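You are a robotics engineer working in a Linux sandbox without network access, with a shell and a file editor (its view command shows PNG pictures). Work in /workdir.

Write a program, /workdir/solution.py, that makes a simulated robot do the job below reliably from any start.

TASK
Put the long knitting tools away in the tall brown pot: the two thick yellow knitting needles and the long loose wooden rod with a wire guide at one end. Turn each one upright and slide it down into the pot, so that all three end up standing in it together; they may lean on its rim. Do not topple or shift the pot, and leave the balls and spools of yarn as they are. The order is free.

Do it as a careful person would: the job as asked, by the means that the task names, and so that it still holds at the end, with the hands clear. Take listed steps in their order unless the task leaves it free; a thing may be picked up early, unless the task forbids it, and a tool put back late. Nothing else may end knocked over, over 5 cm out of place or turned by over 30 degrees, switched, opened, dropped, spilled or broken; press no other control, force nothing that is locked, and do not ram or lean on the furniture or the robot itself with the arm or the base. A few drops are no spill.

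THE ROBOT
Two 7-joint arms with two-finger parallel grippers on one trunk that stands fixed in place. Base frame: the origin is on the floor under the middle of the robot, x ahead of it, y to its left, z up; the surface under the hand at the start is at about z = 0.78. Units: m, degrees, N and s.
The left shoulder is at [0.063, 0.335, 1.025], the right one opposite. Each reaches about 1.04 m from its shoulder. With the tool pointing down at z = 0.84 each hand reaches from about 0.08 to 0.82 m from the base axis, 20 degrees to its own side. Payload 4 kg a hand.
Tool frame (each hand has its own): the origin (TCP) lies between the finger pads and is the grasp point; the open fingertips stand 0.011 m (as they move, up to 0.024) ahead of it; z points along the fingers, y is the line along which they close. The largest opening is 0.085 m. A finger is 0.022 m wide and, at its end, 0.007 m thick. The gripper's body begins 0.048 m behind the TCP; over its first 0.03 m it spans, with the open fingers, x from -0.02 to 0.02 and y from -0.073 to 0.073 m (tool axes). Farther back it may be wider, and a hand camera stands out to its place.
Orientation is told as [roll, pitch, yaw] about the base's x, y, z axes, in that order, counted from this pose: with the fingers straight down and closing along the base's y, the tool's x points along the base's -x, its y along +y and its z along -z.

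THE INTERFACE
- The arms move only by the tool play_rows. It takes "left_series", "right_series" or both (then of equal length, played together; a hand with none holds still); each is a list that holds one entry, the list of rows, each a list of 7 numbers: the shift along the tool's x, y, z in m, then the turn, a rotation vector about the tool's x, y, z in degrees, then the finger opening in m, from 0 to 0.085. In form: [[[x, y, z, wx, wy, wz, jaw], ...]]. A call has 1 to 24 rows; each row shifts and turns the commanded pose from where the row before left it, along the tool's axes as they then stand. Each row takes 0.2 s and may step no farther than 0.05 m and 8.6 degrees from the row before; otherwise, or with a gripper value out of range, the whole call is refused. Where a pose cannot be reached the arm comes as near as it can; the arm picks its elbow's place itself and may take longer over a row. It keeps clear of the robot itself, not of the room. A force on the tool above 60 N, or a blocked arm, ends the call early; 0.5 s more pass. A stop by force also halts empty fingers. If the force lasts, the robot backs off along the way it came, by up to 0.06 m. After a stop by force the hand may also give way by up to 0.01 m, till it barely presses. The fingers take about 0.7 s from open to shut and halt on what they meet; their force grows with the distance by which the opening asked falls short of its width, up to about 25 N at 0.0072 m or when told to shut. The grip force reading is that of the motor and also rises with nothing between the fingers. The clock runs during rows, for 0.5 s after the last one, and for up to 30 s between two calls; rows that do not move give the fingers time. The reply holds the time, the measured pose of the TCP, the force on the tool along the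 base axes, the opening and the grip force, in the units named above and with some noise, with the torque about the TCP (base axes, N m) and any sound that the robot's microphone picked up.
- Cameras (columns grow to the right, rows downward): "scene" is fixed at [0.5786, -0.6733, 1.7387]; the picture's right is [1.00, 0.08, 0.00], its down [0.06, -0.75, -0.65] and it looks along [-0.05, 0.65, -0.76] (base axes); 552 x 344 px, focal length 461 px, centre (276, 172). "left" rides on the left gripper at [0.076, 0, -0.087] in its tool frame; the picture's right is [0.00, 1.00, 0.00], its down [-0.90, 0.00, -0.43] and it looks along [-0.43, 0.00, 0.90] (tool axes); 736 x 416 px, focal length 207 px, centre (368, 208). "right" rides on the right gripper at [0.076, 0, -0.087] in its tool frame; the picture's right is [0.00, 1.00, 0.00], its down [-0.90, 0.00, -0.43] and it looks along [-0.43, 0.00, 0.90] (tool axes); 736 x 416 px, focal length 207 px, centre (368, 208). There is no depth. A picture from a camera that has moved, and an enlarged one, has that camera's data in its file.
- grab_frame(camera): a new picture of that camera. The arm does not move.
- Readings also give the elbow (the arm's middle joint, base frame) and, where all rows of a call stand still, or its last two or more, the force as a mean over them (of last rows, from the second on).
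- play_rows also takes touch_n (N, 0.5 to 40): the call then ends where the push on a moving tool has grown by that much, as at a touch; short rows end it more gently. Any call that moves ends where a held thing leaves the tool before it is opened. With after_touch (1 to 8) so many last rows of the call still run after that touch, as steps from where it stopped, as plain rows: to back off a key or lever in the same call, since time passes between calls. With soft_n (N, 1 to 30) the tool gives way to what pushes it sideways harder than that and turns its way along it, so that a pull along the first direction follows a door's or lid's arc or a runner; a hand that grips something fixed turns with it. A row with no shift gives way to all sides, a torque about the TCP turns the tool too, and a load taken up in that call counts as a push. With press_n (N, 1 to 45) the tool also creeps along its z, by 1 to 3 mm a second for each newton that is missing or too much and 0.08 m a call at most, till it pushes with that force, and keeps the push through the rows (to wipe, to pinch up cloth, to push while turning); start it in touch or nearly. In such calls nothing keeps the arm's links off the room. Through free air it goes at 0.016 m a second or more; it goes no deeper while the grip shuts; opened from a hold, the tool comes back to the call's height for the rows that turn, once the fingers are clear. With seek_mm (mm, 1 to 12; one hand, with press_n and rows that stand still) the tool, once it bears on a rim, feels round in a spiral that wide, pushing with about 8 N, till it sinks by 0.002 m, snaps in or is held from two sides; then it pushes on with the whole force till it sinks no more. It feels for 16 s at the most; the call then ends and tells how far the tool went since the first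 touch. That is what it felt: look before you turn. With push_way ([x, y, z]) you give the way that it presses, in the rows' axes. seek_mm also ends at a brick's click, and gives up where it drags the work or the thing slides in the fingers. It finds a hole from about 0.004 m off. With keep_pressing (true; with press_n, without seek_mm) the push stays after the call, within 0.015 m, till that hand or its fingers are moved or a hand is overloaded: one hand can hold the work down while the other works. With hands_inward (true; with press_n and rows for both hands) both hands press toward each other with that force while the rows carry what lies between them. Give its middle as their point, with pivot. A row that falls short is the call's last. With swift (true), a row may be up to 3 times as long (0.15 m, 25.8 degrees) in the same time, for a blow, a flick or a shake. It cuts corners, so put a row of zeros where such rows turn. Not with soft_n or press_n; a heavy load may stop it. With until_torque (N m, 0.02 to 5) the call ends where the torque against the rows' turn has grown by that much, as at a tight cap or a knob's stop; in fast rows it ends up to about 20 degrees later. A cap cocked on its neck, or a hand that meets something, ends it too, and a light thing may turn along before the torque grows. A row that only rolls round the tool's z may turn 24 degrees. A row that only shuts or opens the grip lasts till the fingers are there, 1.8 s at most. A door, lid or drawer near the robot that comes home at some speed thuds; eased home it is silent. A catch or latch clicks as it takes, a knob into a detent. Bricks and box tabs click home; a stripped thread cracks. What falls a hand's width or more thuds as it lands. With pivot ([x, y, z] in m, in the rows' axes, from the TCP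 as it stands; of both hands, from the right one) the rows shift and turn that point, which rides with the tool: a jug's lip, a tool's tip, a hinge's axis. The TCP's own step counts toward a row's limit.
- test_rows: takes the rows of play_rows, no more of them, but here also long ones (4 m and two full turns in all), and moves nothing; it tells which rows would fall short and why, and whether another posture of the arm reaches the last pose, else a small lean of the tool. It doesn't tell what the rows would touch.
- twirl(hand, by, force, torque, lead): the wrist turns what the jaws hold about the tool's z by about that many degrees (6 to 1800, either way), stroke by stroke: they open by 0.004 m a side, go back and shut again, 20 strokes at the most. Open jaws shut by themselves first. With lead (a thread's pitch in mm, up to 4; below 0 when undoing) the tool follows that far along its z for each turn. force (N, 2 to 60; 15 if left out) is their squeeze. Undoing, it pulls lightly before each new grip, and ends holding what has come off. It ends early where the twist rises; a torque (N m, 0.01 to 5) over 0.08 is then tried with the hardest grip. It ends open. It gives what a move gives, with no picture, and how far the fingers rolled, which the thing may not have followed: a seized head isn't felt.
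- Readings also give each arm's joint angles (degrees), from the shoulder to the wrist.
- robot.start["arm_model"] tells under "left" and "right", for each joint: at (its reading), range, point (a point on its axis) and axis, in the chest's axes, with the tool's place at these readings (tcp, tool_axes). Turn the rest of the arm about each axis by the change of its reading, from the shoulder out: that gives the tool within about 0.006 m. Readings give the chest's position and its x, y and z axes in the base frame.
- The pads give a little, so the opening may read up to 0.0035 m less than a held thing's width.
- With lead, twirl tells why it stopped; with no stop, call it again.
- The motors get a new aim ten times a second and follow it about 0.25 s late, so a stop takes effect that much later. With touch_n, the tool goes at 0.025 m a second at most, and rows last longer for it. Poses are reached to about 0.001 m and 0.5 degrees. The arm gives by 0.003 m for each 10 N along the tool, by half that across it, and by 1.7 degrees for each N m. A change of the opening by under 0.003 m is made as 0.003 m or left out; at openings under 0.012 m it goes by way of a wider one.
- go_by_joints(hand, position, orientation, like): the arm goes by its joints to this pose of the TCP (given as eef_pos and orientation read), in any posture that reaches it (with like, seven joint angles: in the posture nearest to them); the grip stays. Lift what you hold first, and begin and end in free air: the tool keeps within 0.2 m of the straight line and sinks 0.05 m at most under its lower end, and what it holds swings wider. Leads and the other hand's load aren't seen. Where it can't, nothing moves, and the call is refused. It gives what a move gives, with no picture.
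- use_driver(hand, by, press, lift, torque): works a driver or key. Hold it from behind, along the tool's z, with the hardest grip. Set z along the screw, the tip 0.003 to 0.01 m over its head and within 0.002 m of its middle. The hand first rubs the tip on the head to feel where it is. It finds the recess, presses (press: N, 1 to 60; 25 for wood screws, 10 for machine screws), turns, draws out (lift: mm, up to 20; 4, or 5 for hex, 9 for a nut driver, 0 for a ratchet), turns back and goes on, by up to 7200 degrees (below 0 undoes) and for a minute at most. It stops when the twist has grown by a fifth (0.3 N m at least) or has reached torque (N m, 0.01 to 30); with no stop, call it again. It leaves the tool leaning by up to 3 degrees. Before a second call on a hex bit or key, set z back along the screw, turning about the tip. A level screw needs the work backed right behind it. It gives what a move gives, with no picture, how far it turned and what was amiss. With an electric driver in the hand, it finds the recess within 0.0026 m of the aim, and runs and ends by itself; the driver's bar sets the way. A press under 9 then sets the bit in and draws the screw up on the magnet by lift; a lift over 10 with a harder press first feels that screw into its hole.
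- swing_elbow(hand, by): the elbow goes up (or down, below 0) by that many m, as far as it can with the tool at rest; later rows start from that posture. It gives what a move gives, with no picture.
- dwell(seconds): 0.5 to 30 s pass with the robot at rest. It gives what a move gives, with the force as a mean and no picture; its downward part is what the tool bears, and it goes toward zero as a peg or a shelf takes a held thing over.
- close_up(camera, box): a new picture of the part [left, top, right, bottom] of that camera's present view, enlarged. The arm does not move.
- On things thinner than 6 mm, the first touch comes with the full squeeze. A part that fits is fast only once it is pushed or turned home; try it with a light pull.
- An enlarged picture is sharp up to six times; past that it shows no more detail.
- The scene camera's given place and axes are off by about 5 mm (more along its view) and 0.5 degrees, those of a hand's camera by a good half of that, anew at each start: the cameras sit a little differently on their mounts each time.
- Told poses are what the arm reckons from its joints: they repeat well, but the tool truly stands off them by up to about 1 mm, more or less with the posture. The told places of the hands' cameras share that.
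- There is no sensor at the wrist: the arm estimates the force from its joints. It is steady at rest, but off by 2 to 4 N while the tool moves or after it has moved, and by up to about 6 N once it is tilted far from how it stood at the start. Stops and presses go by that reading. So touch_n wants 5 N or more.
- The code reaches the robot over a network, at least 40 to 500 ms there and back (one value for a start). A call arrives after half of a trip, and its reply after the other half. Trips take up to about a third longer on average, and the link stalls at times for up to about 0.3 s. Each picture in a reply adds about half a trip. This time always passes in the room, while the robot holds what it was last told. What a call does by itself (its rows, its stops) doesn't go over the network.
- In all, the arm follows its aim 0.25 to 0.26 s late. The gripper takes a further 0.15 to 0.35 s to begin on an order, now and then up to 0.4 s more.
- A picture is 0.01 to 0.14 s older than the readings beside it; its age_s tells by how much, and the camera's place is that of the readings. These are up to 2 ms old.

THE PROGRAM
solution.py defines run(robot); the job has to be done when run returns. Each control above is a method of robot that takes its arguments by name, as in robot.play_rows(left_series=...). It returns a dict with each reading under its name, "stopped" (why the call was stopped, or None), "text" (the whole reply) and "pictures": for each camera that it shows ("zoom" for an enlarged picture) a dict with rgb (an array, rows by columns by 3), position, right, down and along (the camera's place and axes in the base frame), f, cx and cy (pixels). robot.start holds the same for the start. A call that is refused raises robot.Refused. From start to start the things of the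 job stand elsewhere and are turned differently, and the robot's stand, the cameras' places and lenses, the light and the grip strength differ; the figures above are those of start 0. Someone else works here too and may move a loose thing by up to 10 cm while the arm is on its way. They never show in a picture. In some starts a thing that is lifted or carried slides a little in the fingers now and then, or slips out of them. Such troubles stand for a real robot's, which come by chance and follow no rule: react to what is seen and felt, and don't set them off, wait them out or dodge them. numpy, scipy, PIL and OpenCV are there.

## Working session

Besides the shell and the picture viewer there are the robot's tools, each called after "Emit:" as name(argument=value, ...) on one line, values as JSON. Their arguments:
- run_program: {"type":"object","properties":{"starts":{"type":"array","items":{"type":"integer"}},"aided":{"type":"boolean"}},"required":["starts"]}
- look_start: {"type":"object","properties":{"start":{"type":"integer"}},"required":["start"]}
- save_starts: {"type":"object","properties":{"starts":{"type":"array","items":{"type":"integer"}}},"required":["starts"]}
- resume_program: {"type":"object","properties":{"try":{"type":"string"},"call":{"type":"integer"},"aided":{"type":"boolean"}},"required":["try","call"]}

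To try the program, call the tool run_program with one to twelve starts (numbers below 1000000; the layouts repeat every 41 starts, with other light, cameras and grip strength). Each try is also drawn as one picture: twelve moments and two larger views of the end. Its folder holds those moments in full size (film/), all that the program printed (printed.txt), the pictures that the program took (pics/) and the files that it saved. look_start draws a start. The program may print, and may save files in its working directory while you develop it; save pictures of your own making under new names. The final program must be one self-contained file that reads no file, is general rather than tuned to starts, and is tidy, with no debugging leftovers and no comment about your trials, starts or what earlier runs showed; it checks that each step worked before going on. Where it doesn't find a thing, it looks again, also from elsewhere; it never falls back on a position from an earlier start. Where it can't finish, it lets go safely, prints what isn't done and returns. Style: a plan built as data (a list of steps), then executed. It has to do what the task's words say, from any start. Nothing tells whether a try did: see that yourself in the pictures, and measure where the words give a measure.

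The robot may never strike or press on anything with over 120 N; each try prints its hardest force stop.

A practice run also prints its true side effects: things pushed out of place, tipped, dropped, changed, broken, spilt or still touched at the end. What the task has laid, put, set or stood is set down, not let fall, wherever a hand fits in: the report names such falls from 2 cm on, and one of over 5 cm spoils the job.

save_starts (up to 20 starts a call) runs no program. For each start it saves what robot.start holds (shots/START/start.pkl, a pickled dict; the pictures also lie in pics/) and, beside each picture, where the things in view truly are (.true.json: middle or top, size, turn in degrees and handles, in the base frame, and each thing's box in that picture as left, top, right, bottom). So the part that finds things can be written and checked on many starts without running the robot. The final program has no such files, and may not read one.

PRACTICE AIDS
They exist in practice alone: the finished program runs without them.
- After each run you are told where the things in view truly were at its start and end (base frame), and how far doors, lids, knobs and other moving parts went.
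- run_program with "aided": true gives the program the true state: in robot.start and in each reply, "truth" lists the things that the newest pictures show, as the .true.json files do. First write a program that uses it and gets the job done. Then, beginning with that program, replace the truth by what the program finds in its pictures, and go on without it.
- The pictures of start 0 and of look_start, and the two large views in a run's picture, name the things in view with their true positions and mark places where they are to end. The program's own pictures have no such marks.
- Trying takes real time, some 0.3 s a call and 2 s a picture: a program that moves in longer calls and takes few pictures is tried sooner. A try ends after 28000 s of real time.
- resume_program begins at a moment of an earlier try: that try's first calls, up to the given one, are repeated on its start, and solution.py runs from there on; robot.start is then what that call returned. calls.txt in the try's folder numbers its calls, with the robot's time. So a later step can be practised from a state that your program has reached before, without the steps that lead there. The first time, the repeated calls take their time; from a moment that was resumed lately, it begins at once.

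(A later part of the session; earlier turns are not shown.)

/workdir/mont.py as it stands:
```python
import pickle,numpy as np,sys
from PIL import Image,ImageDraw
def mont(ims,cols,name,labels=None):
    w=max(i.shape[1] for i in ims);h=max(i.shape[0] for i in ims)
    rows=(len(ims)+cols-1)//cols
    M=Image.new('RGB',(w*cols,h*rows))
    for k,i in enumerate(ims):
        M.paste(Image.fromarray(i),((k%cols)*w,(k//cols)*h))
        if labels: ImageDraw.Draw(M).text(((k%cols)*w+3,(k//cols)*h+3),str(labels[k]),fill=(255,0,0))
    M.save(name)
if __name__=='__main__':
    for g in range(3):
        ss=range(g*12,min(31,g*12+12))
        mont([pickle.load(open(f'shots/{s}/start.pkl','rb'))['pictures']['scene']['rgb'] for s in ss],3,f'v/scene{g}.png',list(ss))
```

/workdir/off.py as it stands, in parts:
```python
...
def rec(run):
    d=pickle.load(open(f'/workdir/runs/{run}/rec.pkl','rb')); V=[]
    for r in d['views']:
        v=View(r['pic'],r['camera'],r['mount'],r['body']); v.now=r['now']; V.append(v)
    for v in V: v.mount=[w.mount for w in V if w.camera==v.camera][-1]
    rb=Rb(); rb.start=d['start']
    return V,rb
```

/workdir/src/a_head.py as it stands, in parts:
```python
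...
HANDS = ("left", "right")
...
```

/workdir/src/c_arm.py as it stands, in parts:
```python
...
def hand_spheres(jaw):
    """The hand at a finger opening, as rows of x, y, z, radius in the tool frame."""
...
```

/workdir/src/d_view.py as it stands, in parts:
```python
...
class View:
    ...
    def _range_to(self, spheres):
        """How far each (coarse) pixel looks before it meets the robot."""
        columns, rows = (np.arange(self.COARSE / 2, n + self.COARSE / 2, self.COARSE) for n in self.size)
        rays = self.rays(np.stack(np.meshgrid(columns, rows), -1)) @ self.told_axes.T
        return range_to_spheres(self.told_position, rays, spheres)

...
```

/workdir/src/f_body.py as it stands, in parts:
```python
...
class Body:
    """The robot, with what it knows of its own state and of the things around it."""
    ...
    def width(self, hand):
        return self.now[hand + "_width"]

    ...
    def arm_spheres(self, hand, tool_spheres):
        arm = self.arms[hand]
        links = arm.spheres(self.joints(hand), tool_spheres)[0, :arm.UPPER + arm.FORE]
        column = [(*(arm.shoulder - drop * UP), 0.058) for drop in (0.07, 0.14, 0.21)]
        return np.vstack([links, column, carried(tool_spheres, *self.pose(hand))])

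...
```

```bash
cd /workdir && cat src/f_body.py src/g_plan.py
```

```text
# ---------------------------------------------------------------- moving and looking

class Body:
    """The robot, with what it knows of its own state and of the things around it."""

    def __init__(self, robot):
        self.robot, self.now = robot, robot.start
        self.arms = {hand: Arm(robot.start, hand) for hand in HANDS}
        self.jaw = {hand: OPEN for hand in HANDS}
        self.load = {hand: None for hand in HANDS}
        self.calibration = Calibration()
        self.pot, self.standing, self.reserved = None, [], {hand: [] for hand in HANDS}

    def pose(self, hand):
        turned = Rotation.from_euler("xyz", self.now[hand + "_orientation"], degrees=True).as_matrix()
        return np.array(self.now[hand + "_eef_pos"]), turned @ TOOL_AT_REST

    def joints(self, hand):
        return np.array(self.now[hand + "_joint angles"])

    def width(self, hand):
        return self.now[hand + "_width"]

    def tool_spheres(self, hand):
        spheres, load = hand_spheres(self.width(hand)), self.load[hand]
        return spheres if load is None else np.vstack([spheres, load.spheres(0.012)])

    def arm_spheres(self, hand, tool_spheres):
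        arm = self.arms[hand]
        links = arm.spheres(self.joints(hand), tool_spheres)[0, :arm.UPPER + arm.FORE]
        column = [(*(arm.shoulder - drop * UP), 0.058) for drop in (0.07, 0.14, 0.21)]
        return np.vstack([links, column, carried(tool_spheres, *self.pose(hand))])

    def pot_spheres(self):
        wall = (POT_OUTER + POT_INNER) / 2 * heading(np.arange(0, 360, 6))
        return np.array([(*(self.pot + spot + z * UP), 0.002) for spot in wall
                         for z in between([TABLE], [POT_RIM - 0.002], 0.006)[:, 0]])

    def obstacles(self, hand, floor=CLUTTER, other_arm=True):
        """All that this hand's arm has to keep away from."""
        parts = [[(0.0, 0.0, z, 0.05) for z in np.arange(TABLE, 1.9, 0.03)]]
        if other_arm:
            parts += [self.arm_spheres(other(hand), self.tool_spheres(other(hand))) + (0, 0, 0, 0.02),
                      *self.reserved[other(hand)]]
        if self.pot is not None:
            parts += [self.pot_spheres()] + [stick.spheres(0.004) for stick in self.standing]
        return Obstacles(np.vstack(parts), floor if self.pot is not None else POT_RIM + 0.1)

    def _took(self, hand, reply):
        """Takes in a reply and checks that a held tool is still there."""
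        self.now = reply
        load = self.load[hand]
        if load is not None and self.width(hand) < load.kind.radius:
            self.load[hand] = None
            raise Setback(f"the {load.kind.name} slipped out of the {hand} hand")
        return reply["stopped"]

    def play(self, hand, poses, **options):
        """Leads the tool through poses by rows; returns why it was stopped, if it was."""
        trail = [self.pose(hand), *poses]
        rows = [[*(r0.T @ (p1 - p0)), *Rotation.from_matrix(r0.T @ r1).as_rotvec(degrees=True), self.jaw[hand]]
                for (p0, r0), (p1, r1) in zip(trail, trail[1:])]
        for first in range(0, len(rows), 24):
            series = {hand + "_series": [np.array(rows[first:first + 24]).tolist()]}
            stopped = self._took(hand, self.robot.play_rows(**series, **options))
            if stopped:
                return stopped
        return None

    def move(self, hand, position, axes, step=0.03):
        """A straight move that has to arrive."""
        stopped = self.play(hand, poses_between(self.pose(hand), (position, axes), step))
        if stopped or norm(self.pose(hand)[0] - position) > 0.008:
            raise Setback(f"the {hand} hand did not arrive ({stopped or 'it fell short'})")

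    def feel(self, hand, position, axes, step):
        """A straight move that ends at a touch; returns the distance that is left."""
        self.play(hand, poses_between(self.pose(hand), (position, axes), step), touch_n=6)
        return norm(self.pose(hand)[0] - position)

    def grip(self, hand, opening):
        self.jaw[hand] = opening
        self.play(hand, [self.pose(hand)] * 2)

    def gap_function(self, hand):
        arm, around, tool = self.arms[hand], self.obstacles(hand), self.tool_spheres(hand)
        return lambda q: around.arm_gap(arm, q, tool)

    def travel(self, hand, goals):
        """Goes through free air to the first of these postures that has a clear way; returns its index."""
        arm, gap_of = self.arms[hand], self.gap_function(hand)
        for index, goal in enumerate(goals[:6]):
            way = joint_way(arm, self.joints(hand), goal, gap_of)
            if way is not None:
                for a, b in zip([self.joints(hand), *way], way):
                    pieces = np.linspace(a, b, int(np.abs(b - a).max() / 50) + 2)
                    for begin, end in zip(pieces, pieces[1:]):
                        self._piece(hand, begin, end, gap_of)
                return index
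        raise Setback(f"no clear way for the {hand} arm")

    def _piece(self, hand, begin, end, gap_of):
        arm = self.arms[hand]
        positions, axes, _, _ = arm.forward(between(begin, end, 2.5))
        with warnings.catch_warnings(action="ignore"):
            orientation = Rotation.from_matrix(axes[-1] @ TOOL_AT_REST).as_euler("xyz", degrees=True)
        try:
            stopped = self._took(hand, self.robot.go_by_joints(
                hand=hand, position=positions[-1].tolist(), orientation=orientation.tolist(), like=end.tolist()))
        except self.robot.Refused:
            print("REFUSED", hand, begin, end)  # DEV
            marks = [self.pose(hand), *zip(positions[1:], axes[1:])]
            poses = [pose for a, b in zip(marks, marks[1:]) for pose in poses_between(a, b)]
            trail, smooth = arm.follow(self.joints(hand), poses)
            if not smooth[0] or gap_of(trail[0]).min() < min(0.015, gap_of(trail[0, 0])[0] - 0.004):
                raise Setback(f"the {hand} arm found no way") from None
            stopped = self.play(hand, poses)
        if stopped:
            raise Setback(f"the {hand} arm was stopped ({stopped})")

    def view_of(self, picture, hand):
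        body = np.vstack([self.arm_spheres(h, hand_spheres(self.width(h))) for h in HANDS])
        view = View(picture, hand, self.calibration.mounts[hand], body)
        RECORD(view, body)  # DEV
        return view

    def picture(self, hand, targets=None):
        """A new picture; with target points, an enlarged one of the part that shows them."""
        if targets is None:
            return self.view_of(self.robot.grab_frame(camera=hand)["pictures"][hand], hand)
        lens, (position, axes) = self.robot.start["pictures"][hand], self.pose(hand)
        size = np.array(np.shape(lens["rgb"])[1::-1])
        slopes = in_camera((targets - position) @ axes, self.calibration.mounts[hand])
        pixels = np.clip(slopes * lens["f"] + (lens["cx"], lens["cy"]), 0, size)
        half = size / 2 * np.clip(np.max(np.ptp(pixels, axis=0) / size) + 0.03, 0.3, 1)
        middle = np.clip((pixels.min(0) + pixels.max(0)) / 2, half, size - half)
        box = np.round([*(middle - half), *(middle + half)]).astype(int).tolist()
        return self.view_of(self.robot.close_up(camera=hand, box=box)["pictures"]["zoom"], hand)

    def pictures_in_a_row(self, hand, way, targets=None):
        """Three pictures, from the present place and from either side of it; the middle one is taken last."""
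        position, axes = self.pose(hand)
        views = []
        for side in (-1, 1, 0):
            self.move(hand, position + side * STEREO * way, axes, step=0.045)
            self.play(hand, [self.pose(hand)])
            views.append(self.picture(hand, targets))
        return [views[0], views[2], views[1]]

    def aim(self, hand, eyes, targets, costs=0.0, room=0.035):
        """Takes the hand's camera to the handiest of these places from which it sees the target points."""
        arm, now = self.arms[hand], self.joints(hand)
        eyes, centre = np.reshape(eyes, (-1, 3)), np.mean(targets, 0)
        own = hand_spheres(self.width(hand))
        others = self.arm_spheres(other(hand), hand_spheres(self.width(other(hand))))
        poses, fees = [], []
        for eye, cost in zip(eyes, np.broadcast_to(costs, len(eyes))):
            rays = unit(targets - eye)
            hidden = np.mean(range_to_spheres(eye, rays, others) < norm(targets - eye))
            for roll in range(0, 360, 45):
                lens = frame(centre - eye, UP + 0.01 * heading(0)) @ turn(UP, roll) @ turn((0, 1, 0), -10)
                axes = lens @ turn((0, 1, 0), CAMERA_PITCH)
                local = rays @ lens
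                shown = ((np.abs(local[:, 0]) < 0.95 * local[:, 2]) & (np.abs(local[:, 1]) < 1.6 * local[:, 2])
                         & np.isinf(range_to_spheres(CAMERA_PLACE, rays @ axes, own)))
                poses.append((eye - axes @ CAMERA_PLACE, axes))
                fees.append(cost + 5 * (1 - shown.mean() + hidden))
        index, q = arm.postures(*map(np.array, zip(*poses)), now)
        gap = self.gap_function(hand)(q) if len(q) else np.zeros(0)
        usable = gap > room
        if not usable.any():
            raise Setback(f"no place for the {hand} camera")
        index, q, gap = index[usable], q[usable], gap[usable]
        cost = np.array(fees)[index] + arm.strain(q) + norm(q - now) / 200 - 8 * gap
        self.travel(hand, q[np.argsort(cost)][::2])
        self._took(hand, self.robot.dwell(seconds=0.5))


def other(hand):
    return HANDS[hand == "left"]


# ---------------------------------------------------------------- choosing grasps and ways into the pot

@dataclass(eq=False)
class Grasp:
    stick: Stick
    position: np.ndarray
    axes: np.ndarray
    style: tuple  # tilt, side and hold, as held_as takes them
    low: bool  # the fingertips have to come down to the surface
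    cost: float
    hand: str = None
    postures: np.ndarray = None  # from which the approach can begin


def held_as(kind, tilt, side, hold, depth):
    """A tool in the hand's frame. The hand tilts towards its foot, with the camera on that side or the other."""
    axis = -np.array([side * np.cos(np.radians(tilt)), 0, np.sin(np.radians(tilt))])
    top = depth * UP + hold * axis
    return Stick(kind, top - kind.length * axis, top)


def stood(load, axes, foot, towards):
    """The poses, least turned from the given axes, that put the load's foot at a place and point it at another."""
    now, wanted = axes @ load.axis, unit(towards - foot)
    swing = np.cross(now, wanted)
    turns = Rotation.from_rotvec(unit(swing) * np.arctan2(norm(swing), wanted @ now)[..., None]).as_matrix()
    return foot - turns @ axes @ load.foot, turns @ axes


def withdrawn(load, position, axes, distance):
    """The hand's place after backing away from a tool that it has let go."""
    return position - distance * axes @ frame(load.axis, UP)[:, 0]


def upright_ways(body, hand, load):
    """Postures that hold the load upright over the pot and can lower it, as trails of postures with their costs."""
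    arm = body.arms[hand]
    axes = frame(UP, heading(np.arange(0, 360, 15))) @ frame(load.axis, UP).T
    hover = body.pot + (POT_RIM + HOVER) * UP - axes @ load.foot
    index, q = arm.postures(hover, axes, body.joints(hand))
    if not len(q):
        return np.zeros((0, 1, 7)), np.zeros(0)
    hover, axes = hover[index], axes[index]
    bottom = hover - (POT_RIM + HOVER - POT_FLOOR) * UP
    places = [*np.linspace(hover, bottom, 7)[1:], *(withdrawn(load, bottom, axes, d) for d in (0.04, 0.08))]
    trails, smooth = arm.follow(q, [(place, axes) for place in places])
    gap = body.obstacles(hand, TABLE + 0.05, other_arm=False).arm_gap(arm, trails, hand_spheres(0.04)).min(1)
    usable = smooth & (gap > 0.012)
    return trails[usable], (arm.strain(trails).max(1) + 30 * lack(gap, 0.04))[usable]


def grasp_options(stick, things):
    """Grasps on a lying tool that keep the fingers off the things around it."""
    kind, options = stick.kind, []
    lowest, around = min(stick.foot[2], stick.top[2]) - kind.radius, Obstacles(things, 0.0, 0.02)
    floor, tool = lowest if lowest < TABLE + 0.02 else TABLE + 0.01, hand_spheres(kind.opening)
    depths = np.array([0.008, 0.013, FINGERTIP - 0.002 - kind.radius / 2])
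    for lying, tilt, side, roll, hold in itertools.product([stick] if kind.guide else [stick, stick.reversed()], TILTS,
                                                           (1, -1), (0, -12, 12, -24, 24, -36, 36), kind.holds):
        load = held_as(kind, tilt, side, hold, 0.0)
        axes = frame(lying.axis, turn(lying.axis, roll) @ -UP) @ frame(load.axis, UP).T
        places = lying.top - axes @ load.top - np.outer(depths, axes[:, 2])
        spheres = carried(tool, places - np.multiply.outer((0, 0.015, 0.035, 0.06), axes[:, 2])[:, None], axes)
        height, gap = (spheres[0, ..., 2] - tool[:, 3]).min(1) - floor, around.gaps(spheres).min((0, 2))
        costs = 50 * depths + 80 * lack(gap, 0.016) + 80 * lack(height, 0.009)
        best = np.argmin(np.where((height > -0.0005) & (gap > 0.003), costs, np.inf))
        if height[best] > -0.0005 and gap[best] > 0.003:
            cost = (costs[best] + 1.5 * (lying is not stick) - 0.1 * side + abs(roll) / 120
                    + 3 * abs(hold - np.median(kind.holds)) + 3 * lack(-axes[2, 2], 0.6))
            options.append(Grasp(lying, places[best], axes, (tilt, side, hold), best == 2, cost))
    return options


def approach_costs(body, hand, grasps, sidestep):
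    """Postures for the start of these grasps' approaches: which grasp each is for, the posture, and its cost."""
    arm, now, tool = body.arms[hand], body.joints(hand), hand_spheres(OPEN)
    ends, axes = np.array([grasp.position for grasp in grasps]), np.array([grasp.axes for grasp in grasps])
    starts = ends - 0.14 * axes[..., 2]
    lowest = (carried(tool, starts, axes)[..., 2] - tool[:, 3]).min(1) - sidestep * np.abs(axes[:, 2, 1])
    starts += lack(lowest, CLUTTER + 0.04)[:, None] * UP
    index, q = arm.postures(starts, axes, now)
    if not len(q):
        return []
    starts, ends, axes = starts[index], ends[index], axes[index]
    places = [starts + side * sidestep * axes[..., 1] for side in (-1, 0, 1, 0) if sidestep]
    places += [*np.linspace(starts, ends - NEAR * axes[..., 2], 4)[1:], *(ends + z * UP for z in (0, 0.06, 0.12, 0.18))]
    trails, smooth = arm.follow(q, [(place, axes) for place in places])
    gap = body.obstacles(hand, TABLE - 0.05, other_arm=False).arm_gap(arm, trails, tool).min(1)
    costs = arm.strain(trails).max(1) + norm(q - now) / 300 + 40 * lack(gap, 0.04)
    return [(grasps[index[i]], q[i], costs[i]) for i in np.flatnonzero(smooth & (gap > 0.015))]


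def best_grasp(body, hands, stick, things, failed, sidestep):
    """The handiest grasp on a lying tool from which it can also be stood in the pot, or None.
    `things` are spheres; `sidestep` is the room for pictures that is wanted where the approach begins."""
    things = np.vstack([*things, body.pot_spheres(), *(standing.spheres() for standing in body.standing)])
    common, found = grasp_options(stick, things), []
    for hand in hands:
        @functools.cache
        def ahead(tilt, side, hold):
            return upright_ways(body, hand, held_as(stick.kind, tilt, side, hold, 0.013))[1].min(initial=np.inf)

        options = [replace(grasp, hand=hand) for grasp in common if body.arms[hand].may_reach(grasp.position, grasp.axes)]
        for grasp in options:
            grasp.cost += sum(bad.hand == hand and norm(grasp.position - bad.position) < 0.025 for bad in failed)
        options.sort(key=lambda grasp: grasp.cost)
        for first in range(0, len(options), 40):
            if found and options[first].cost > found[0][2] - 0.3:
                break
            for grasp, q, cost in approach_costs(body, hand, options[first:first + 40], sidestep):
                if not found or grasp.cost + cost < found[0][2] + 0.5:
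                    total = grasp.cost + cost + ahead(*grasp.style)
                    found = sorted(found + [(grasp, q, total)] * bool(np.isfinite(total)), key=lambda way: way[2])
    if not found:
        return None
    best = found[0][0]
    LOG("grasp", best.hand, best.style, "low" * int(best.low), "down", round(-best.axes[2, 2], 2), "own", round(best.cost, 2), "total", round(found[0][2], 2), found[0][1])  # DEV
    best.postures = np.array([q for grasp, q, _ in found if grasp is best])
    return best


def way_in(body, hand, leave_room):
    """Where the held tool's foot is to stand, where it is to pass the mouth, and where it is to lean: from the pot's axis."""
    arm, load, (_, axes) = body.arms[hand], body.load[hand], body.pose(hand)
    kind, forward = load.kind, unit(level(axes[:, 2]))
    spots = sheet((0, 0, 0), heading(0), heading(90), 0.03, 0.03, 0.004).reshape(-1, 3)
    spots = spots[norm(spots) < POT_INNER - kind.knob - 0.008]
    feet, mouths = np.repeat(spots, len(spots), 0) + POT_FLOOR * UP, np.tile(spots, (len(spots), 1)) + POT_RIM * UP
    lines = body.pot + np.linspace(feet, feet + 2.2 * (mouths - feet), 40)
    room = np.min([POT_INNER - norm(level(feet)), POT_INNER - 0.006 - norm(level(mouths)),
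                   *(stick.distance(lines).min(0) - stick.kind.radius for stick in body.standing)], 0) - kind.knob
    merit = np.minimum(room, 0.014) - 0.08 * norm(level(mouths)) - 0.1 * leave_room * feet @ forward
    cells = np.round(np.hstack([feet, mouths]) / 0.012)[np.argsort(-merit)]
    chosen = np.argsort(-merit)[np.sort(np.unique(cells, axis=0, return_index=True)[1])[:40]]

    ring = (POT_INNER - kind.radius - 0.007) * heading(np.arange(0, 360, 20)) + POT_RIM * UP
    line, rest, share = np.array(list(itertools.product(chosen, range(len(ring)), (1, 2)))).T
    feet, mouths, room, merit = feet[line], mouths[line], room[line], merit[line]
    rests = mouths + (ring[rest] - mouths) / share[:, None]
    rises = [feet + s * (mouths - feet) for s in (1.1, 0.9, 0.7, 0.5, 0.3, 0.15, 0.0)]
    poses = [stood(load, axes, body.pot + foot, body.pot + foot + mouths - feet) for foot in rises]
    poses += [stood(load, axes, body.pot + feet, body.pot + mouths + s * (rests - mouths)) for s in (0.35, 0.7, 1.0)]
    load_gap = np.full(len(feet), 0.01)
    if body.standing:
        sticks = Obstacles(np.vstack([stick.spheres(0.003) for stick in body.standing]), 0.0, 0.01)
        load_gap = np.min([sticks.gaps(carried(load.spheres(0.012), *pose)).min(1) for pose in poses[4:]], 0)
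    lean = level(rests - feet)
    merit = merit + load_gap + 0.08 * norm(lean) + 0.008 * leave_room * np.minimum(unit(lean) @ forward, 0.75)
    poses += [(withdrawn(load, *poses[-1], d), poses[-1][1]) for d in (0.03, 0.06, 0.09)]

    best = np.argsort(-merit)[:300]
    trails, smooth = arm.follow(np.tile(body.joints(hand), (len(best), 1)), [(p[best], r[best]) for p, r in poses])
    gap = body.obstacles(hand, TABLE + 0.03, other_arm=False).arm_gap(arm, trails[:, 3:], hand_spheres(kind.opening)).min(1)
    total = merit[best] + 0.6 * np.minimum(gap, 0.022) - 0.003 * arm.strain(trails).max(1)
    total[~smooth | (gap < 0.004) | (room[best] < 0.001)] = -np.inf
    if np.isinf(total.max()):
        return None
    pick = best[np.argmax(total)]
    LOG("way in", feet[pick], mouths[pick], rests[pick], "room", room[pick], load_gap[pick], gap[np.argmax(total)])  # DEV
    return feet[pick], mouths[pick], rests[pick]
```

```bash
cd /workdir && cat src/h_job.py src/z_dev.py
```

```text
# ---------------------------------------------------------------- the job

class Job:
    """The steps of the work. Each checks its outcome and raises Setback if that is not as it should be."""

    def __init__(self, robot):
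        self.body = Body(robot)
        self.lying, self.failed = [], []
        self.looks = self.searches = 0
        self.target = self.grasp = self.entry = None

    def missing(self):
        """The kinds of the tools that do not stand in the pot."""
        standing = [stick.kind for stick in self.body.standing]
        return [kind for kind in KINDS for _ in range(kind.count - standing.count(kind))]

    @property
    def hand(self):
        return self.grasp.hand

    def held(self):
        return self.body.load[self.hand].moved(*self.body.pose(self.hand))

    def hold(self, stick):
        self.body.load[self.hand] = stick.seen_from(*self.body.pose(self.hand))

    # ---- looking

    def learn_from(self, views):
        calibration = self.body.calibration
        if len(calibration.known) < 14:
            for view in views:
                calibration.add(view)
            calibration.solve()

    def locate_pot(self, views):
        body = self.body
        pot = None if body.pot is None else find_pot(views, body.pot, 0.2)
        pot = find_pot(views) if pot is None else pot
        if pot is None:
            raise Setback("the pot was not found")
        if body.pot is not None:
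            body.standing = [stick.moved(pot - body.pot) for stick in body.standing]
        body.pot = pot
        for view in views:
            view.pot = pot
        LOG("pot", pot)  # DEV

    def locate_standing(self, views, kinds, others=()):
        """As many tools of these kinds as are seen to stand in the pot."""
        body, found = self.body, []
        for kind in dict.fromkeys(kinds):
            hints = [stick for stick in body.standing if stick.kind is kind]
            found += find_standing(views, kind, kinds.count(kind), [*others, *found], hints, body.pot)
        LOG("standing", *(SHOW(stick) for stick in found))  # DEV
        return found

    def over_pot(self, *rings):
        """Points on rings round the pot's axis, each given by its height over the rim and its radius."""
        spokes = heading(np.arange(0, 360, 90))
        return np.vstack([self.body.pot + (POT_RIM + height) * UP + radius * spokes for height, radius in rings])

    def pot_pictures(self, hand, height):
        """Three pictures of the pot and of what is over it, up to a height."""
        body = self.body
        way = unit(np.cross(UP, body.pot - body.pose(hand)[0]))
        views = body.pictures_in_a_row(hand, way, self.over_pot((-0.02, 0.13), (height, 0.1)))
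        self.locate_pot(views)
        return views

    def face_pot(self, hand, height, across=None):
        """Brings a camera to the pot's side, if it can so that it looks across the given direction."""
        self.looks += 1
        sides = heading(np.arange(0, 360, 20) + 7 * self.looks)
        eyes = self.body.pot + np.vstack([r * sides + z * UP for r, z in ((0.25, 1.17), (0.31, 1.22))])
        costs = np.repeat((0, 0.3), len(sides)) + (0 if across is None else np.tile((sides @ across) ** 2, 2))
        self.body.aim(hand, eyes, self.over_pot((0, 0.06), (0.1, 0.08), (height, 0.05)), costs, room=STEREO + 0.015)

    def bench_pictures(self):
        """Looks over the bench with both hands, from other places each time."""
        body, views = self.body, []
        jitter = 0.06 * min(self.looks, 1) * heading(137 * self.looks)
        self.looks += 1
        for hand, side in zip(HANDS, (1, -1)):
            for eye, middle in (((0.72, 0.2, 1.2), (0.82, 0, 0.8)), ((0.48, 0.28, 1.28), (0.45, -0.03, 0.85))):
                eyes = np.multiply(eye, (1, side, 1)) + jitter + np.outer((0, 0.06, 0.12), (0, side, 0.7))
                area = sheet(np.multiply(middle, (1, side, 1)), heading(0), heading(90), 0.22, 0.22, 0.109)
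                with contextlib.suppress(Setback):
                    body.aim(hand, eyes, area.reshape(-1, 3), (0, 0.3, 0.6))
                views.append(body.picture(hand))
        return views

    def survey(self):
        """Finds the pot, the tools that stand in it and those that lie about."""
        body, first, views = self.body, not self.looks, []
        if first:
            views = [body.view_of(body.robot.start["pictures"][hand], hand) for hand in HANDS]
            body.pot = find_pot(views)
        views += self.bench_pictures()
        self.learn_from(views)
        self.locate_pot(views)
        if not first:
            hand = HANDS[int(body.pot[1] > 0)]
            self.face_pot(hand, 0.2)
            everything = [kind for kind in KINDS for _ in range(kind.count)]
            body.standing = self.locate_standing(views + self.pot_pictures(hand, 0.22), everything)
        self.lying, missing = [], self.missing()
        for kind in dict.fromkeys(missing):
            self.lying += find_on_bench(views, kind, missing.count(kind), self.lying + body.standing)
        LOG("lying", *(SHOW(stick) for stick in self.lying))  # DEV
        self.searches = self.searches + 1 if len(self.lying) < len(missing) else 0
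        if self.searches and (self.searches < 3 or not self.lying):
            raise Setback("not all of the tools were found")

    def park(self, hand):
        """Takes a hand out to its own side."""
        now = self.body.joints(hand)
        goal = np.array([*PARKED, np.clip(now[6], -140, 140)])
        if np.abs(goal - now).max() > 8:
            self.body.travel(hand, [goal])

    # ---- taking a tool

    def choose(self, kind):
        """Picks the uppermost of the lying tools of a kind, and a hand for it."""
        def burden(stick):
            return sum(stick.lies_under(lying) for lying in self.lying if lying is not stick), -stick.middle[2]

        self.plan_grasp(HANDS, min((stick for stick in self.lying if stick.kind is kind), key=burden), [], STEREO)
        self.park(other(self.hand))

    def plan_grasp(self, hands, stick, things, sidestep):
        things = [*things, *(lying.spheres(0.004) for lying in self.lying if lying is not stick)]
        grasp = best_grasp(self.body, hands, stick, things, self.failed, sidestep)
        if grasp is None:
            raise Setback(f"no grasp on the {stick.kind.name} was found")
        self.target, self.grasp = stick, grasp

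    def look_closely(self):
        """Measures the chosen tool and what lies around it, and settles the grasp."""
        body = self.body
        for _ in range(3):
            old, kind = self.target, self.target.kind
            body.travel(self.hand, self.grasp.postures)
            views = body.pictures_in_a_row(self.hand, self.grasp.axes[:, 1])
            self.learn_from(views[::2])
            for view in views:
                view.pot = body.pot
            alike = [stick for stick in self.lying if stick.kind is kind]
            rest = [stick for stick in self.lying if stick.kind is not kind] + body.standing
            found = find_lying(views, kind, len(alike), rest, alike, (old.middle, heading(0), heading(90), 0.33, 0.33))
            new = self.renew(views, alike, found).get(old)
            LOG("close", *(SHOW(stick) for stick in found))  # DEV
            if new is None:
                raise Setback(f"the {kind.name} is no longer where it was")
            things = surface_near(views, self.grasp.position, self.lying)
            things = [things[things[:, 2] > TABLE + 0.022]]
            self.plan_grasp([self.hand], new, things, 0.0)
            around = self.grasp.position + 0.04 * heading(np.arange(0, 360, 60))
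            if views[1].sees(around).mean() > 0.8 and norm(self.grasp.position - views[1].position) < 0.36:
                return
            self.plan_grasp([self.hand], new, things, STEREO)
        raise Setback(f"the {kind.name} could not be seen well")

    def renew(self, views, known, found):
        """Replaces the known tools by the nearest of those found anew."""
        renewed, used = {}, []
        for old, new in sorted(itertools.product(known, found), key=lambda pair: pair[0].offset(pair[1])):
            if old not in renewed and new not in used and old.offset(new) < 0.16:
                used.append(new)
                renewed[old] = footed(views, new.towards(old.axis), 0.55)
        self.lying = [renewed.get(stick, stick) for stick in self.lying]
        return renewed

    def take(self):
        """Comes close, checks that the tool is still there, feels its way down and shuts the fingers."""
        body, grasp, hand = self.body, self.grasp, self.hand
        stick, kind = grasp.stick, grasp.stick.kind
        body.travel(hand, grasp.postures)
        body.jaw[hand] = kind.opening
        if body.feel(hand, grasp.position - NEAR * grasp.axes[:, 2], grasp.axes, 0.02) > 0.005:
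            raise Setback(f"the {hand} hand met something on its way to the {kind.name}")
        others, views = [lying for lying in self.lying if lying is not self.target], [body.picture(hand)]
        seen, score = placed(views, fitted(views, stick, others, 0.008), others, 0.12)
        LOG("recheck", round(score, 2), seen.foot - stick.foot, seen.top - stick.top)  # DEV
        if score < kind.least or norm(seen.middle - stick.middle) > 0.035:
            raise Setback(f"the {kind.name} has moved")
        beyond = 0.008 * grasp.low
        left = body.feel(hand, grasp.position - beyond * UP, grasp.axes, 0.004)
        LOG("left", left, body.pose(hand)[0] - grasp.position)  # DEV
        if left > beyond + 0.008:
            raise Setback(f"the {hand} hand met something near the {kind.name}")
        if body.now["stopped"]:
            body.move(hand, body.pose(hand)[0] + 0.002 * UP, grasp.axes)
        body.grip(hand, 0.0)
        LOG("width", body.width(hand))  # DEV
        if not kind.radius < body.width(hand) < 2 * kind.radius + 0.004:
            raise Setback(f"the fingers did not close on the {kind.name}")
        load = stick.seen_from(*body.pose(hand))
        body.load[hand] = Stick(kind, load.foot * (1, 0, 1), load.top * (1, 0, 1))
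        self.lying = others

    def lift(self):
        body, hand = self.body, self.hand
        position, axes = body.pose(hand)
        spheres = carried(body.tool_spheres(hand), position, axes)
        rise = CLUTTER + 0.05 - np.min(spheres[:, 2] - spheres[:, 3])
        body.move(hand, position + 0.03 * UP, axes, step=0.008)
        body.move(hand, position + max(rise, 0.05) * UP, axes, step=0.02)

    # ---- standing it in the pot

    def carry(self):
        """Turns the tool upright and brings it over the pot."""
        body, hand = self.body, self.hand
        trails, costs = upright_ways(body, hand, body.load[hand])
        trails = trails[np.argsort(costs + norm(trails[:, 0] - body.joints(hand)) / 400)]
        trail = trails[body.travel(hand, trails[:, 0])]
        body.reserved[hand] = list(body.arms[hand].spheres(trail, hand_spheres(0.04)) + (0, 0, 0, 0.02))

    def watch(self):
        """The other hand measures the pot, what stands in it, and how the tool sits in the fingers."""
        body, hand = self.body, self.hand
        for _ in range(5):
            try:
                if self.measure_over_pot():
                    return
                self.park(other(hand))
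                self.carry()
            except Setback as trouble:
                if body.load[hand] is None:
                    raise
                print(f"Looking again: {trouble}.")
        raise Setback("the tool could not be brought over the pot")

    def measure_over_pot(self):
        """Returns whether the held tool hangs ready over the pot."""
        body, (position, axes) = self.body, self.body.pose(self.hand)
        self.face_pot(other(self.hand), 0.3, unit(level(axes[:, 2])))
        views = self.pot_pictures(other(self.hand), position[2] - POT_RIM)
        seen = find_held(views, self.held(), position, body.standing)
        if seen is None:
            raise Setback("the tool in the hand was not seen")
        LOG("held", SHOW(seen), seen.foot - self.held().foot, seen.top - self.held().top)  # DEV
        self.hold(seen)
        sticks = [seen, *body.standing]
        scores = [placed(views, stick, [s for s in sticks if s is not stick], 0.0)[1] for stick in body.standing]
        LOG("still", np.round(scores, 2))  # DEV
        if min(scores, default=1) < 0.3:
            standing = self.locate_standing(views, [stick.kind for stick in body.standing], [seen])
            body.standing = standing if len(standing) == len(body.standing) else body.standing
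        return norm(level(seen.foot - body.pot)) < 0.05 and seen.axis[2] > 0.98 and seen.foot[2] > POT_RIM + 0.02

    def glance(self):
        """One more picture from the watching hand; returns how far the tool's foot has strayed from the pot since."""
        body, expected = self.body, self.held()
        position, axes = body.pose(self.hand)
        views = [body.picture(other(self.hand), self.over_pot((-0.02, 0.13), (position[2] - POT_RIM, 0.1)))]
        before = expected.foot - body.pot
        try:
            self.locate_pot(views)
        except Setback:
            return np.inf
        slack = frame(expected.axis, axes[:, 1]) * (0.0005, 0.02, 0.001)
        seen, score = placed(views, fitted(views, expected, body.standing, 0.015, slack), body.standing, 0.03)
        LOG("glance", round(score, 2), seen.foot - expected.foot, seen.top - expected.top)  # DEV
        if score < expected.kind.least:
            return np.inf
        self.hold(seen.slid(expected.foot, 0))
        return norm(level(self.held().foot - body.pot - before))

    def on_the_way_in(self, height):
        """The hand's pose with the tool on its planned line, the foot at a height."""
        foot, mouth, _ = self.entry
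        place = self.body.pot + foot + (mouth - foot) * (height - POT_FLOOR) / (POT_RIM - POT_FLOOR)
        return stood(self.body.load[self.hand], self.body.pose(self.hand)[1], place, place + mouth - foot)

    def lower(self):
        """Slides the tool down to the floor of the pot; if that fails, draws it out and measures anew."""
        body, hand = self.body, self.hand
        for _ in range(4):
            self.entry = way_in(body, hand, leave_room=len(self.missing()) > 1)
            if self.entry is None:
                break
            if self.slide_down():
                return
            (position, axes), held = body.pose(hand), self.held()
            body.move(hand, position + held.axis * max(POT_RIM + HOVER - held.foot[2], 0) / held.axis[2], axes, 0.015)
            self.watch()
        raise Setback("no way into the pot was found")

    def slide_down(self):
        """Returns whether the tool has come to stand on the pot's floor."""
        body, hand = self.body, self.hand
        body.move(hand, *self.on_the_way_in(POT_RIM + 0.03), step=0.015)
        if self.glance() > 0.008:
            return False
        body.move(hand, *self.on_the_way_in(POT_RIM + 0.025), step=0.01)
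        if body.feel(hand, *self.on_the_way_in(POT_RIM - 0.03), 0.01) > 0.005 or self.glance() > 0.008:
            return False
        if body.feel(hand, *self.on_the_way_in(POT_FLOOR + 0.03), 0.01) < 0.005:
            body.feel(hand, *self.on_the_way_in(POT_FLOOR - 0.03), 0.003)
        LOG("down", self.held().foot - body.pot)  # DEV
        return bool(body.now["stopped"]) and self.held().foot[2] < POT_FLOOR + 0.035

    def let_go(self):
        """Leans the tool towards the rim, opens the fingers and backs away."""
        body, hand = self.body, self.hand
        self.hold(self.held().slid(self.held().at_height(POT_FLOOR), 0))
        load, foot = body.load[hand], self.held().foot + 0.002 * UP
        aims = np.linspace(self.held().at_height(POT_RIM), body.pot + self.entry[2], 8)
        body.play(hand, list(zip(*stood(load, body.pose(hand)[1], foot, aims))))
        body.standing.append(self.held())
        body.load[hand] = None
        body.grip(hand, load.kind.opening)
        position, axes = body.pose(hand)
        body.move(hand, withdrawn(load, position, axes, 0.09), axes, step=0.01)
        body.reserved[hand] = []
        body.grip(hand, OPEN)

    def confirm(self):
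        """Checks with both cameras that one more tool stands in the pot."""
        body = self.body
        views = self.pot_pictures(other(self.hand), 0.22) + [body.picture(self.hand)]
        views[-1].pot = body.pot
        standing = self.locate_standing(views, [stick.kind for stick in body.standing])
        if len(standing) < len(body.standing):
            raise Setback("not all that was put in is seen to stand in the pot")
        body.standing = standing

    # ---- after a setback, and at the end

    def make_safe(self):
        """Lays a tool that is still held back where it was taken, and lifts the hands out of the clutter."""
        body = self.body
        body.reserved = {hand: [] for hand in HANDS}
        for hand in HANDS:
            if body.load[hand] is not None:
                self.lay_back()
            position, axes = body.pose(hand)
            if position[2] < CLUTTER + 0.05:
                body.grip(hand, max(body.jaw[hand], NEEDLE.opening))
                body.move(hand, position - 0.05 * axes[:, 2], axes, step=0.01)
                body.move(hand, level(body.pose(hand)[0]) + (CLUTTER + 0.1) * UP, axes)
            if body.jaw[hand] < OPEN:
                body.grip(hand, OPEN)

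    def lay_back(self):
        body, grasp, hand = self.body, self.grasp, self.hand
        arm, load = body.arms[hand], body.load[hand]
        position, axes = stood(load, grasp.axes, grasp.stick.foot, grasp.stick.top)
        if body.pose(hand)[0][2] > CLUTTER + 0.05:
            self.park(other(hand))
            _, q = arm.postures(level(position) + (CLUTTER + 0.13) * UP, axes, grasp.postures[0])
            body.travel(hand, q[np.argsort(arm.strain(q) + norm(q - grasp.postures[0]) / 100)])
        body.feel(hand, position + 0.002 * UP, axes, 0.01)
        body.load[hand] = None

    def clear_hands(self):
        for hand in HANDS:
            self.park(hand)


def plan_for(job):
    """The steps for the tools that lie about."""
    steps = []
    for stick in job.lying:
        steps += [(job.choose, stick.kind), (job.look_closely,), (job.take,), (job.lift,), (job.carry,),
                  (job.watch,), (job.lower,), (job.let_go,), (job.confirm,)]
    return steps


def run(robot):
    job = Job(robot)
    for _ in range(10):
        try:
            job.make_safe()
            job.survey()
            for step, *arguments in plan_for(job):
                LOG("STEP", step.__name__, job.body.now["clock"])  # DEV
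                step(*arguments)
        except (Setback, robot.Refused) as trouble:
            print(f"Setback: {trouble}.")
            job.failed += [job.grasp] * (job.grasp is not None)
        else:
            if not job.missing():
                break
    for step in (job.make_safe, job.clear_hands):
        with contextlib.suppress(Setback, robot.Refused):
            step()
    missing = [kind.name for kind in job.missing()]
    print(f"Not in the pot: {', '.join(missing)}." if missing else "All three tools stand in the pot.")




import pickle as _pickle, time as _time, traceback as _tb
np.set_printoptions(precision=4, suppress=True, linewidth=220)
_D = dict(views=[], t0=_time.process_time(), log=None, job=None)
def LOG(*a):
    if _D['log'] is None: _D['log'] = open('log.txt', 'w')
    print(f"[{len(_D['views'])} cpu {_time.process_time() - _D['t0']:.0f}]", *a, file=_D['log'], flush=True)
def SHOW(s):
    a = s.axis
    return f"<{s.kind.name[:3]} foot {np.round(s.foot, 3)} top {np.round(s.top, 3)} h {np.degrees(np.arctan2(a[1], a[0])):.0f} el {np.degrees(np.arcsin(a[2])):.0f}>"
def RECORD(v, body):
    _D['views'].append(dict(camera=v.camera, body=body, mount=v.mount.copy(), pic=dict(rgb=v.rgb, f=v.f, cx=v.centre[0] + .5, cy=v.centre[1] + .5, position=v.told_position, right=v.told_axes[:, 0], down=v.told_axes[:, 1], along=v.told_axes[:, 2]), now={k: x for k, x in _D['job'].body.now.items() if k != 'pictures'}))
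_run, _init, _sinit, _took0 = run, Job.__init__, Setback.__init__, Body._took
def _job_init(self, robot):
    _init(self, robot); _D['job'] = self
    if 'PATCH' in globals(): PATCH(self)
Job.__init__ = _job_init
def _setback_init(self, *a):
    _sinit(self, *a); LOG('SETBACK', *a)
Setback.__init__ = _setback_init
def _took(self, hand, reply):
    if reply['stopped']: LOG('stopped', hand, reply['clock'], reply['stopped'][:150], reply[hand + '_wrist_force'])
    return _took0(self, hand, reply)
Body._took = _took
def run(robot):
    try: _run(robot)
    except Exception:
        LOG(_tb.format_exc()); raise
    finally:
        LOG('END', _D['job'].body.now['clock'])
        _pickle.dump(dict(views=_D['views'], start={k: x for k, x in robot.start.items() if k != 'pictures'}), open('rec.pkl', 'wb'))
```

```bash
cd /workdir && cat off.py sv.py t24.py t6.py ed.py; ls runs runs/012_start0 | head -50
```

```text
import pickle,glob,time,numpy as np,os
np.set_printoptions(precision=3,suppress=True,linewidth=200)
def core(parts=('a_head','b_geom','c_arm','d_view','e_find','f_body','g_plan','h_job')):
    g={'__name__':'__main__','RECORD':lambda *a:0,'LOG':lambda *a:(print(*a) if os.environ.get('V') else None)}
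    for p in parts:
        f=f'/workdir/src/{p}.py'
        if os.path.exists(f): exec(compile(open(f).read(),f,'exec'),g)
    return g
G=core(); globals().update({k:v for k,v in G.items() if not k.startswith('__')})
SETS=sorted(glob.glob('/workdir/runs/00[89]_*/data.pkl'))
def load(f,calib=True,n=7):
    d=pickle.load(open(f,'rb')); cal=Calibration(); V=[]
    for tag,cam,pic,body,truth in d['views']:
        v=View(pic,cam,cal.mounts[cam],body); v.tag=tag; V.append(v)
    c=f.replace('data.pkl','mount.pkl')
    if calib=='cache' and os.path.exists(c):
        for h,m in pickle.load(open(c,'rb')).items(): cal.mounts[h][:]=m
    elif calib:
        for v in V[:n]: cal.add(v)
        cal.solve(); pickle.dump(cal.mounts,open(c,'wb'))
    pot=np.array([x for x in d['truth'] if 'pot' in x['name']][0]['centre'])
    return V,cal,pot-[.44,-.16,.88]

def truth_sticks(off):
    def mk(kind,c,h,sl):
        a=heading(h)*np.cos(np.radians(sl))+UP*np.sin(np.radians(sl)); c=np.array(c)+off
        f=c+a*(.201 if kind is NEEDLE else .15); return Stick(kind,f,f-a*kind.length)
    return mk(NEEDLE,(.864,.018,.862),46,1.6),mk(NEEDLE,(.837,-.003,.844),34.3,14.8),mk(ROD,(.332,.0765,.787),24.9,0)
def show(s,off=0):
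    a=s.axis if s.axis[0]>0 else -s.axis
    return f"{s.middle-off} h={np.degrees(np.arctan2(a[1],a[0])):.1f} sl={np.degrees(np.arcsin(a[2])):.1f}"
class Rb:
    class Refused(Exception): pass
def rec(run):
    d=pickle.load(open(f'/workdir/runs/{run}/rec.pkl','rb')); V=[]
    for r in d['views']:
        v=View(r['pic'],r['camera'],r['mount'],r['body']); v.now=r['now']; V.append(v)
    for v in V: v.mount=[w.mount for w in V if w.camera==v.camera][-1]
    rb=Rb(); rb.start=d['start']
    return V,rb
from off import *
from mont import mont
import sys
# usage: sv.py out cols run:i,j,k ...
ims=[];lab=[]
for a in sys.argv[3:]:
    run,idx=a.split(':'); d=pickle.load(open(f'/workdir/runs/{run}/rec.pkl','rb'))['views']
    for i in map(int,idx.split(',')): ims.append(d[i]['pic']['rgb']); lab.append(f"{run} {i} {d[i]['camera']} t={d[i]['now']['clock']} {np.round(d[i]['pic']['position'],2)}")
mont(ims,int(sys.argv[2]),'v/'+sys.argv[1]+'.png',lab)
from off import *
from mont import mont
ims=[];lab=[]
for k,i in ((2,3),(4,5),(6,5),(10,3)):
    V,cal,off=load(SETS[k],'cache'); R=truth_sticks(off)[2]; v=V[i]
    m=cv2.resize(np.isfinite(v.robot_range).astype(np.uint8),None,fx=4,fy=4,interpolation=0)[:416,:736]
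    im=v.rgb.copy(); im[m>0]=im[m>0]//2+np.uint8([0,60,0])
    for p in v.project(np.linspace(R.foot,R.top,12)): cv2.circle(im,tuple(np.int32(np.clip(p,-99,999)).tolist()),2,(255,0,0),-1)
    ims.append(im); lab.append(SETS[k][14:-9])
mont(ims,2,'v/a.png',lab)
from off import *
for f in SETS:
    V,cal,off=load(f,"cache"); t=time.time()
    n=find_lying(V[:6],NEEDLE,3,[]); t1=time.time()
    r=find_lying(V[:6],ROD,2,n[:2])
    print(f[14:-9],f'{t1-t:.1f} {time.time()-t1:.1f}')
    for s in n+r: print('   ',s.kind.name[:3],show(s,off),f'{placed(V[:6],s,[o for o in n if o is not s],.01)[1]:.2f} marks {top_mark(V[:6],s):.2f} {top_mark(V[:6],s.reversed()):.2f}', [s.lies_under(o) for o in n if o is not s])
def sub(path, old, new, count=1):
    path='/workdir/src/'+path; s=open(path).read()
    assert old in s, (path, old[:70])
    open(path,'w').write(s.replace(old,new) if count==0 else s.replace(old,new,count))
def cut(path, a, b, new):
    path='/workdir/src/'+path; s=open(path).read(); i=s.index(a); j=s.index(b,i) if b else len(s)
    open(path,'w').write(s[:i]+new+s[j:])
runs:
003_start0
004_start0
005_start0
006_start0
007_start0
008_start0
009_start1
009_start10
009_start11
009_start16
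009_start19
009_start2
009_start23
009_start25
009_start3
009_start30
009_start6
009_start9
010_start0
010_start1
011_start0
011_start1
012_start0
012_start10
012_start11
012_start19

runs/012_start0:
calls.txt
film
film.png
log.txt
pics
printed.txt
rec.pkl
solution.py
```

```bash
cd /workdir && cat > t25.py <<'E'
from off import *
from mont import mont
V,rb=rec('012_start0')
ims=[];lab=[]
for i in (3,9,10,5):
    v=V[i]; rb.start=dict(rb.start); b=Body(rb); b.now=v.now
    body=np.vstack([b.arm_spheres(h,hand_spheres(b.width(h))) for h in HANDS])
    r=v._range_to(body)
    m=cv2.resize(np.isfinite(r).astype(np.uint8),None,fx=4,fy=4,interpolation=0)[:416,:736]
    im=v.rgb.copy(); im[m>0]=im[m>0]//4*3+np.uint8([0,60,0])
    ims.append(im); lab.append(str(i))
mont(ims,2,'v/a.png',lab)
E
python3 t25.py; diff -r src src_bak1 | wc -l
```

```text
889
```

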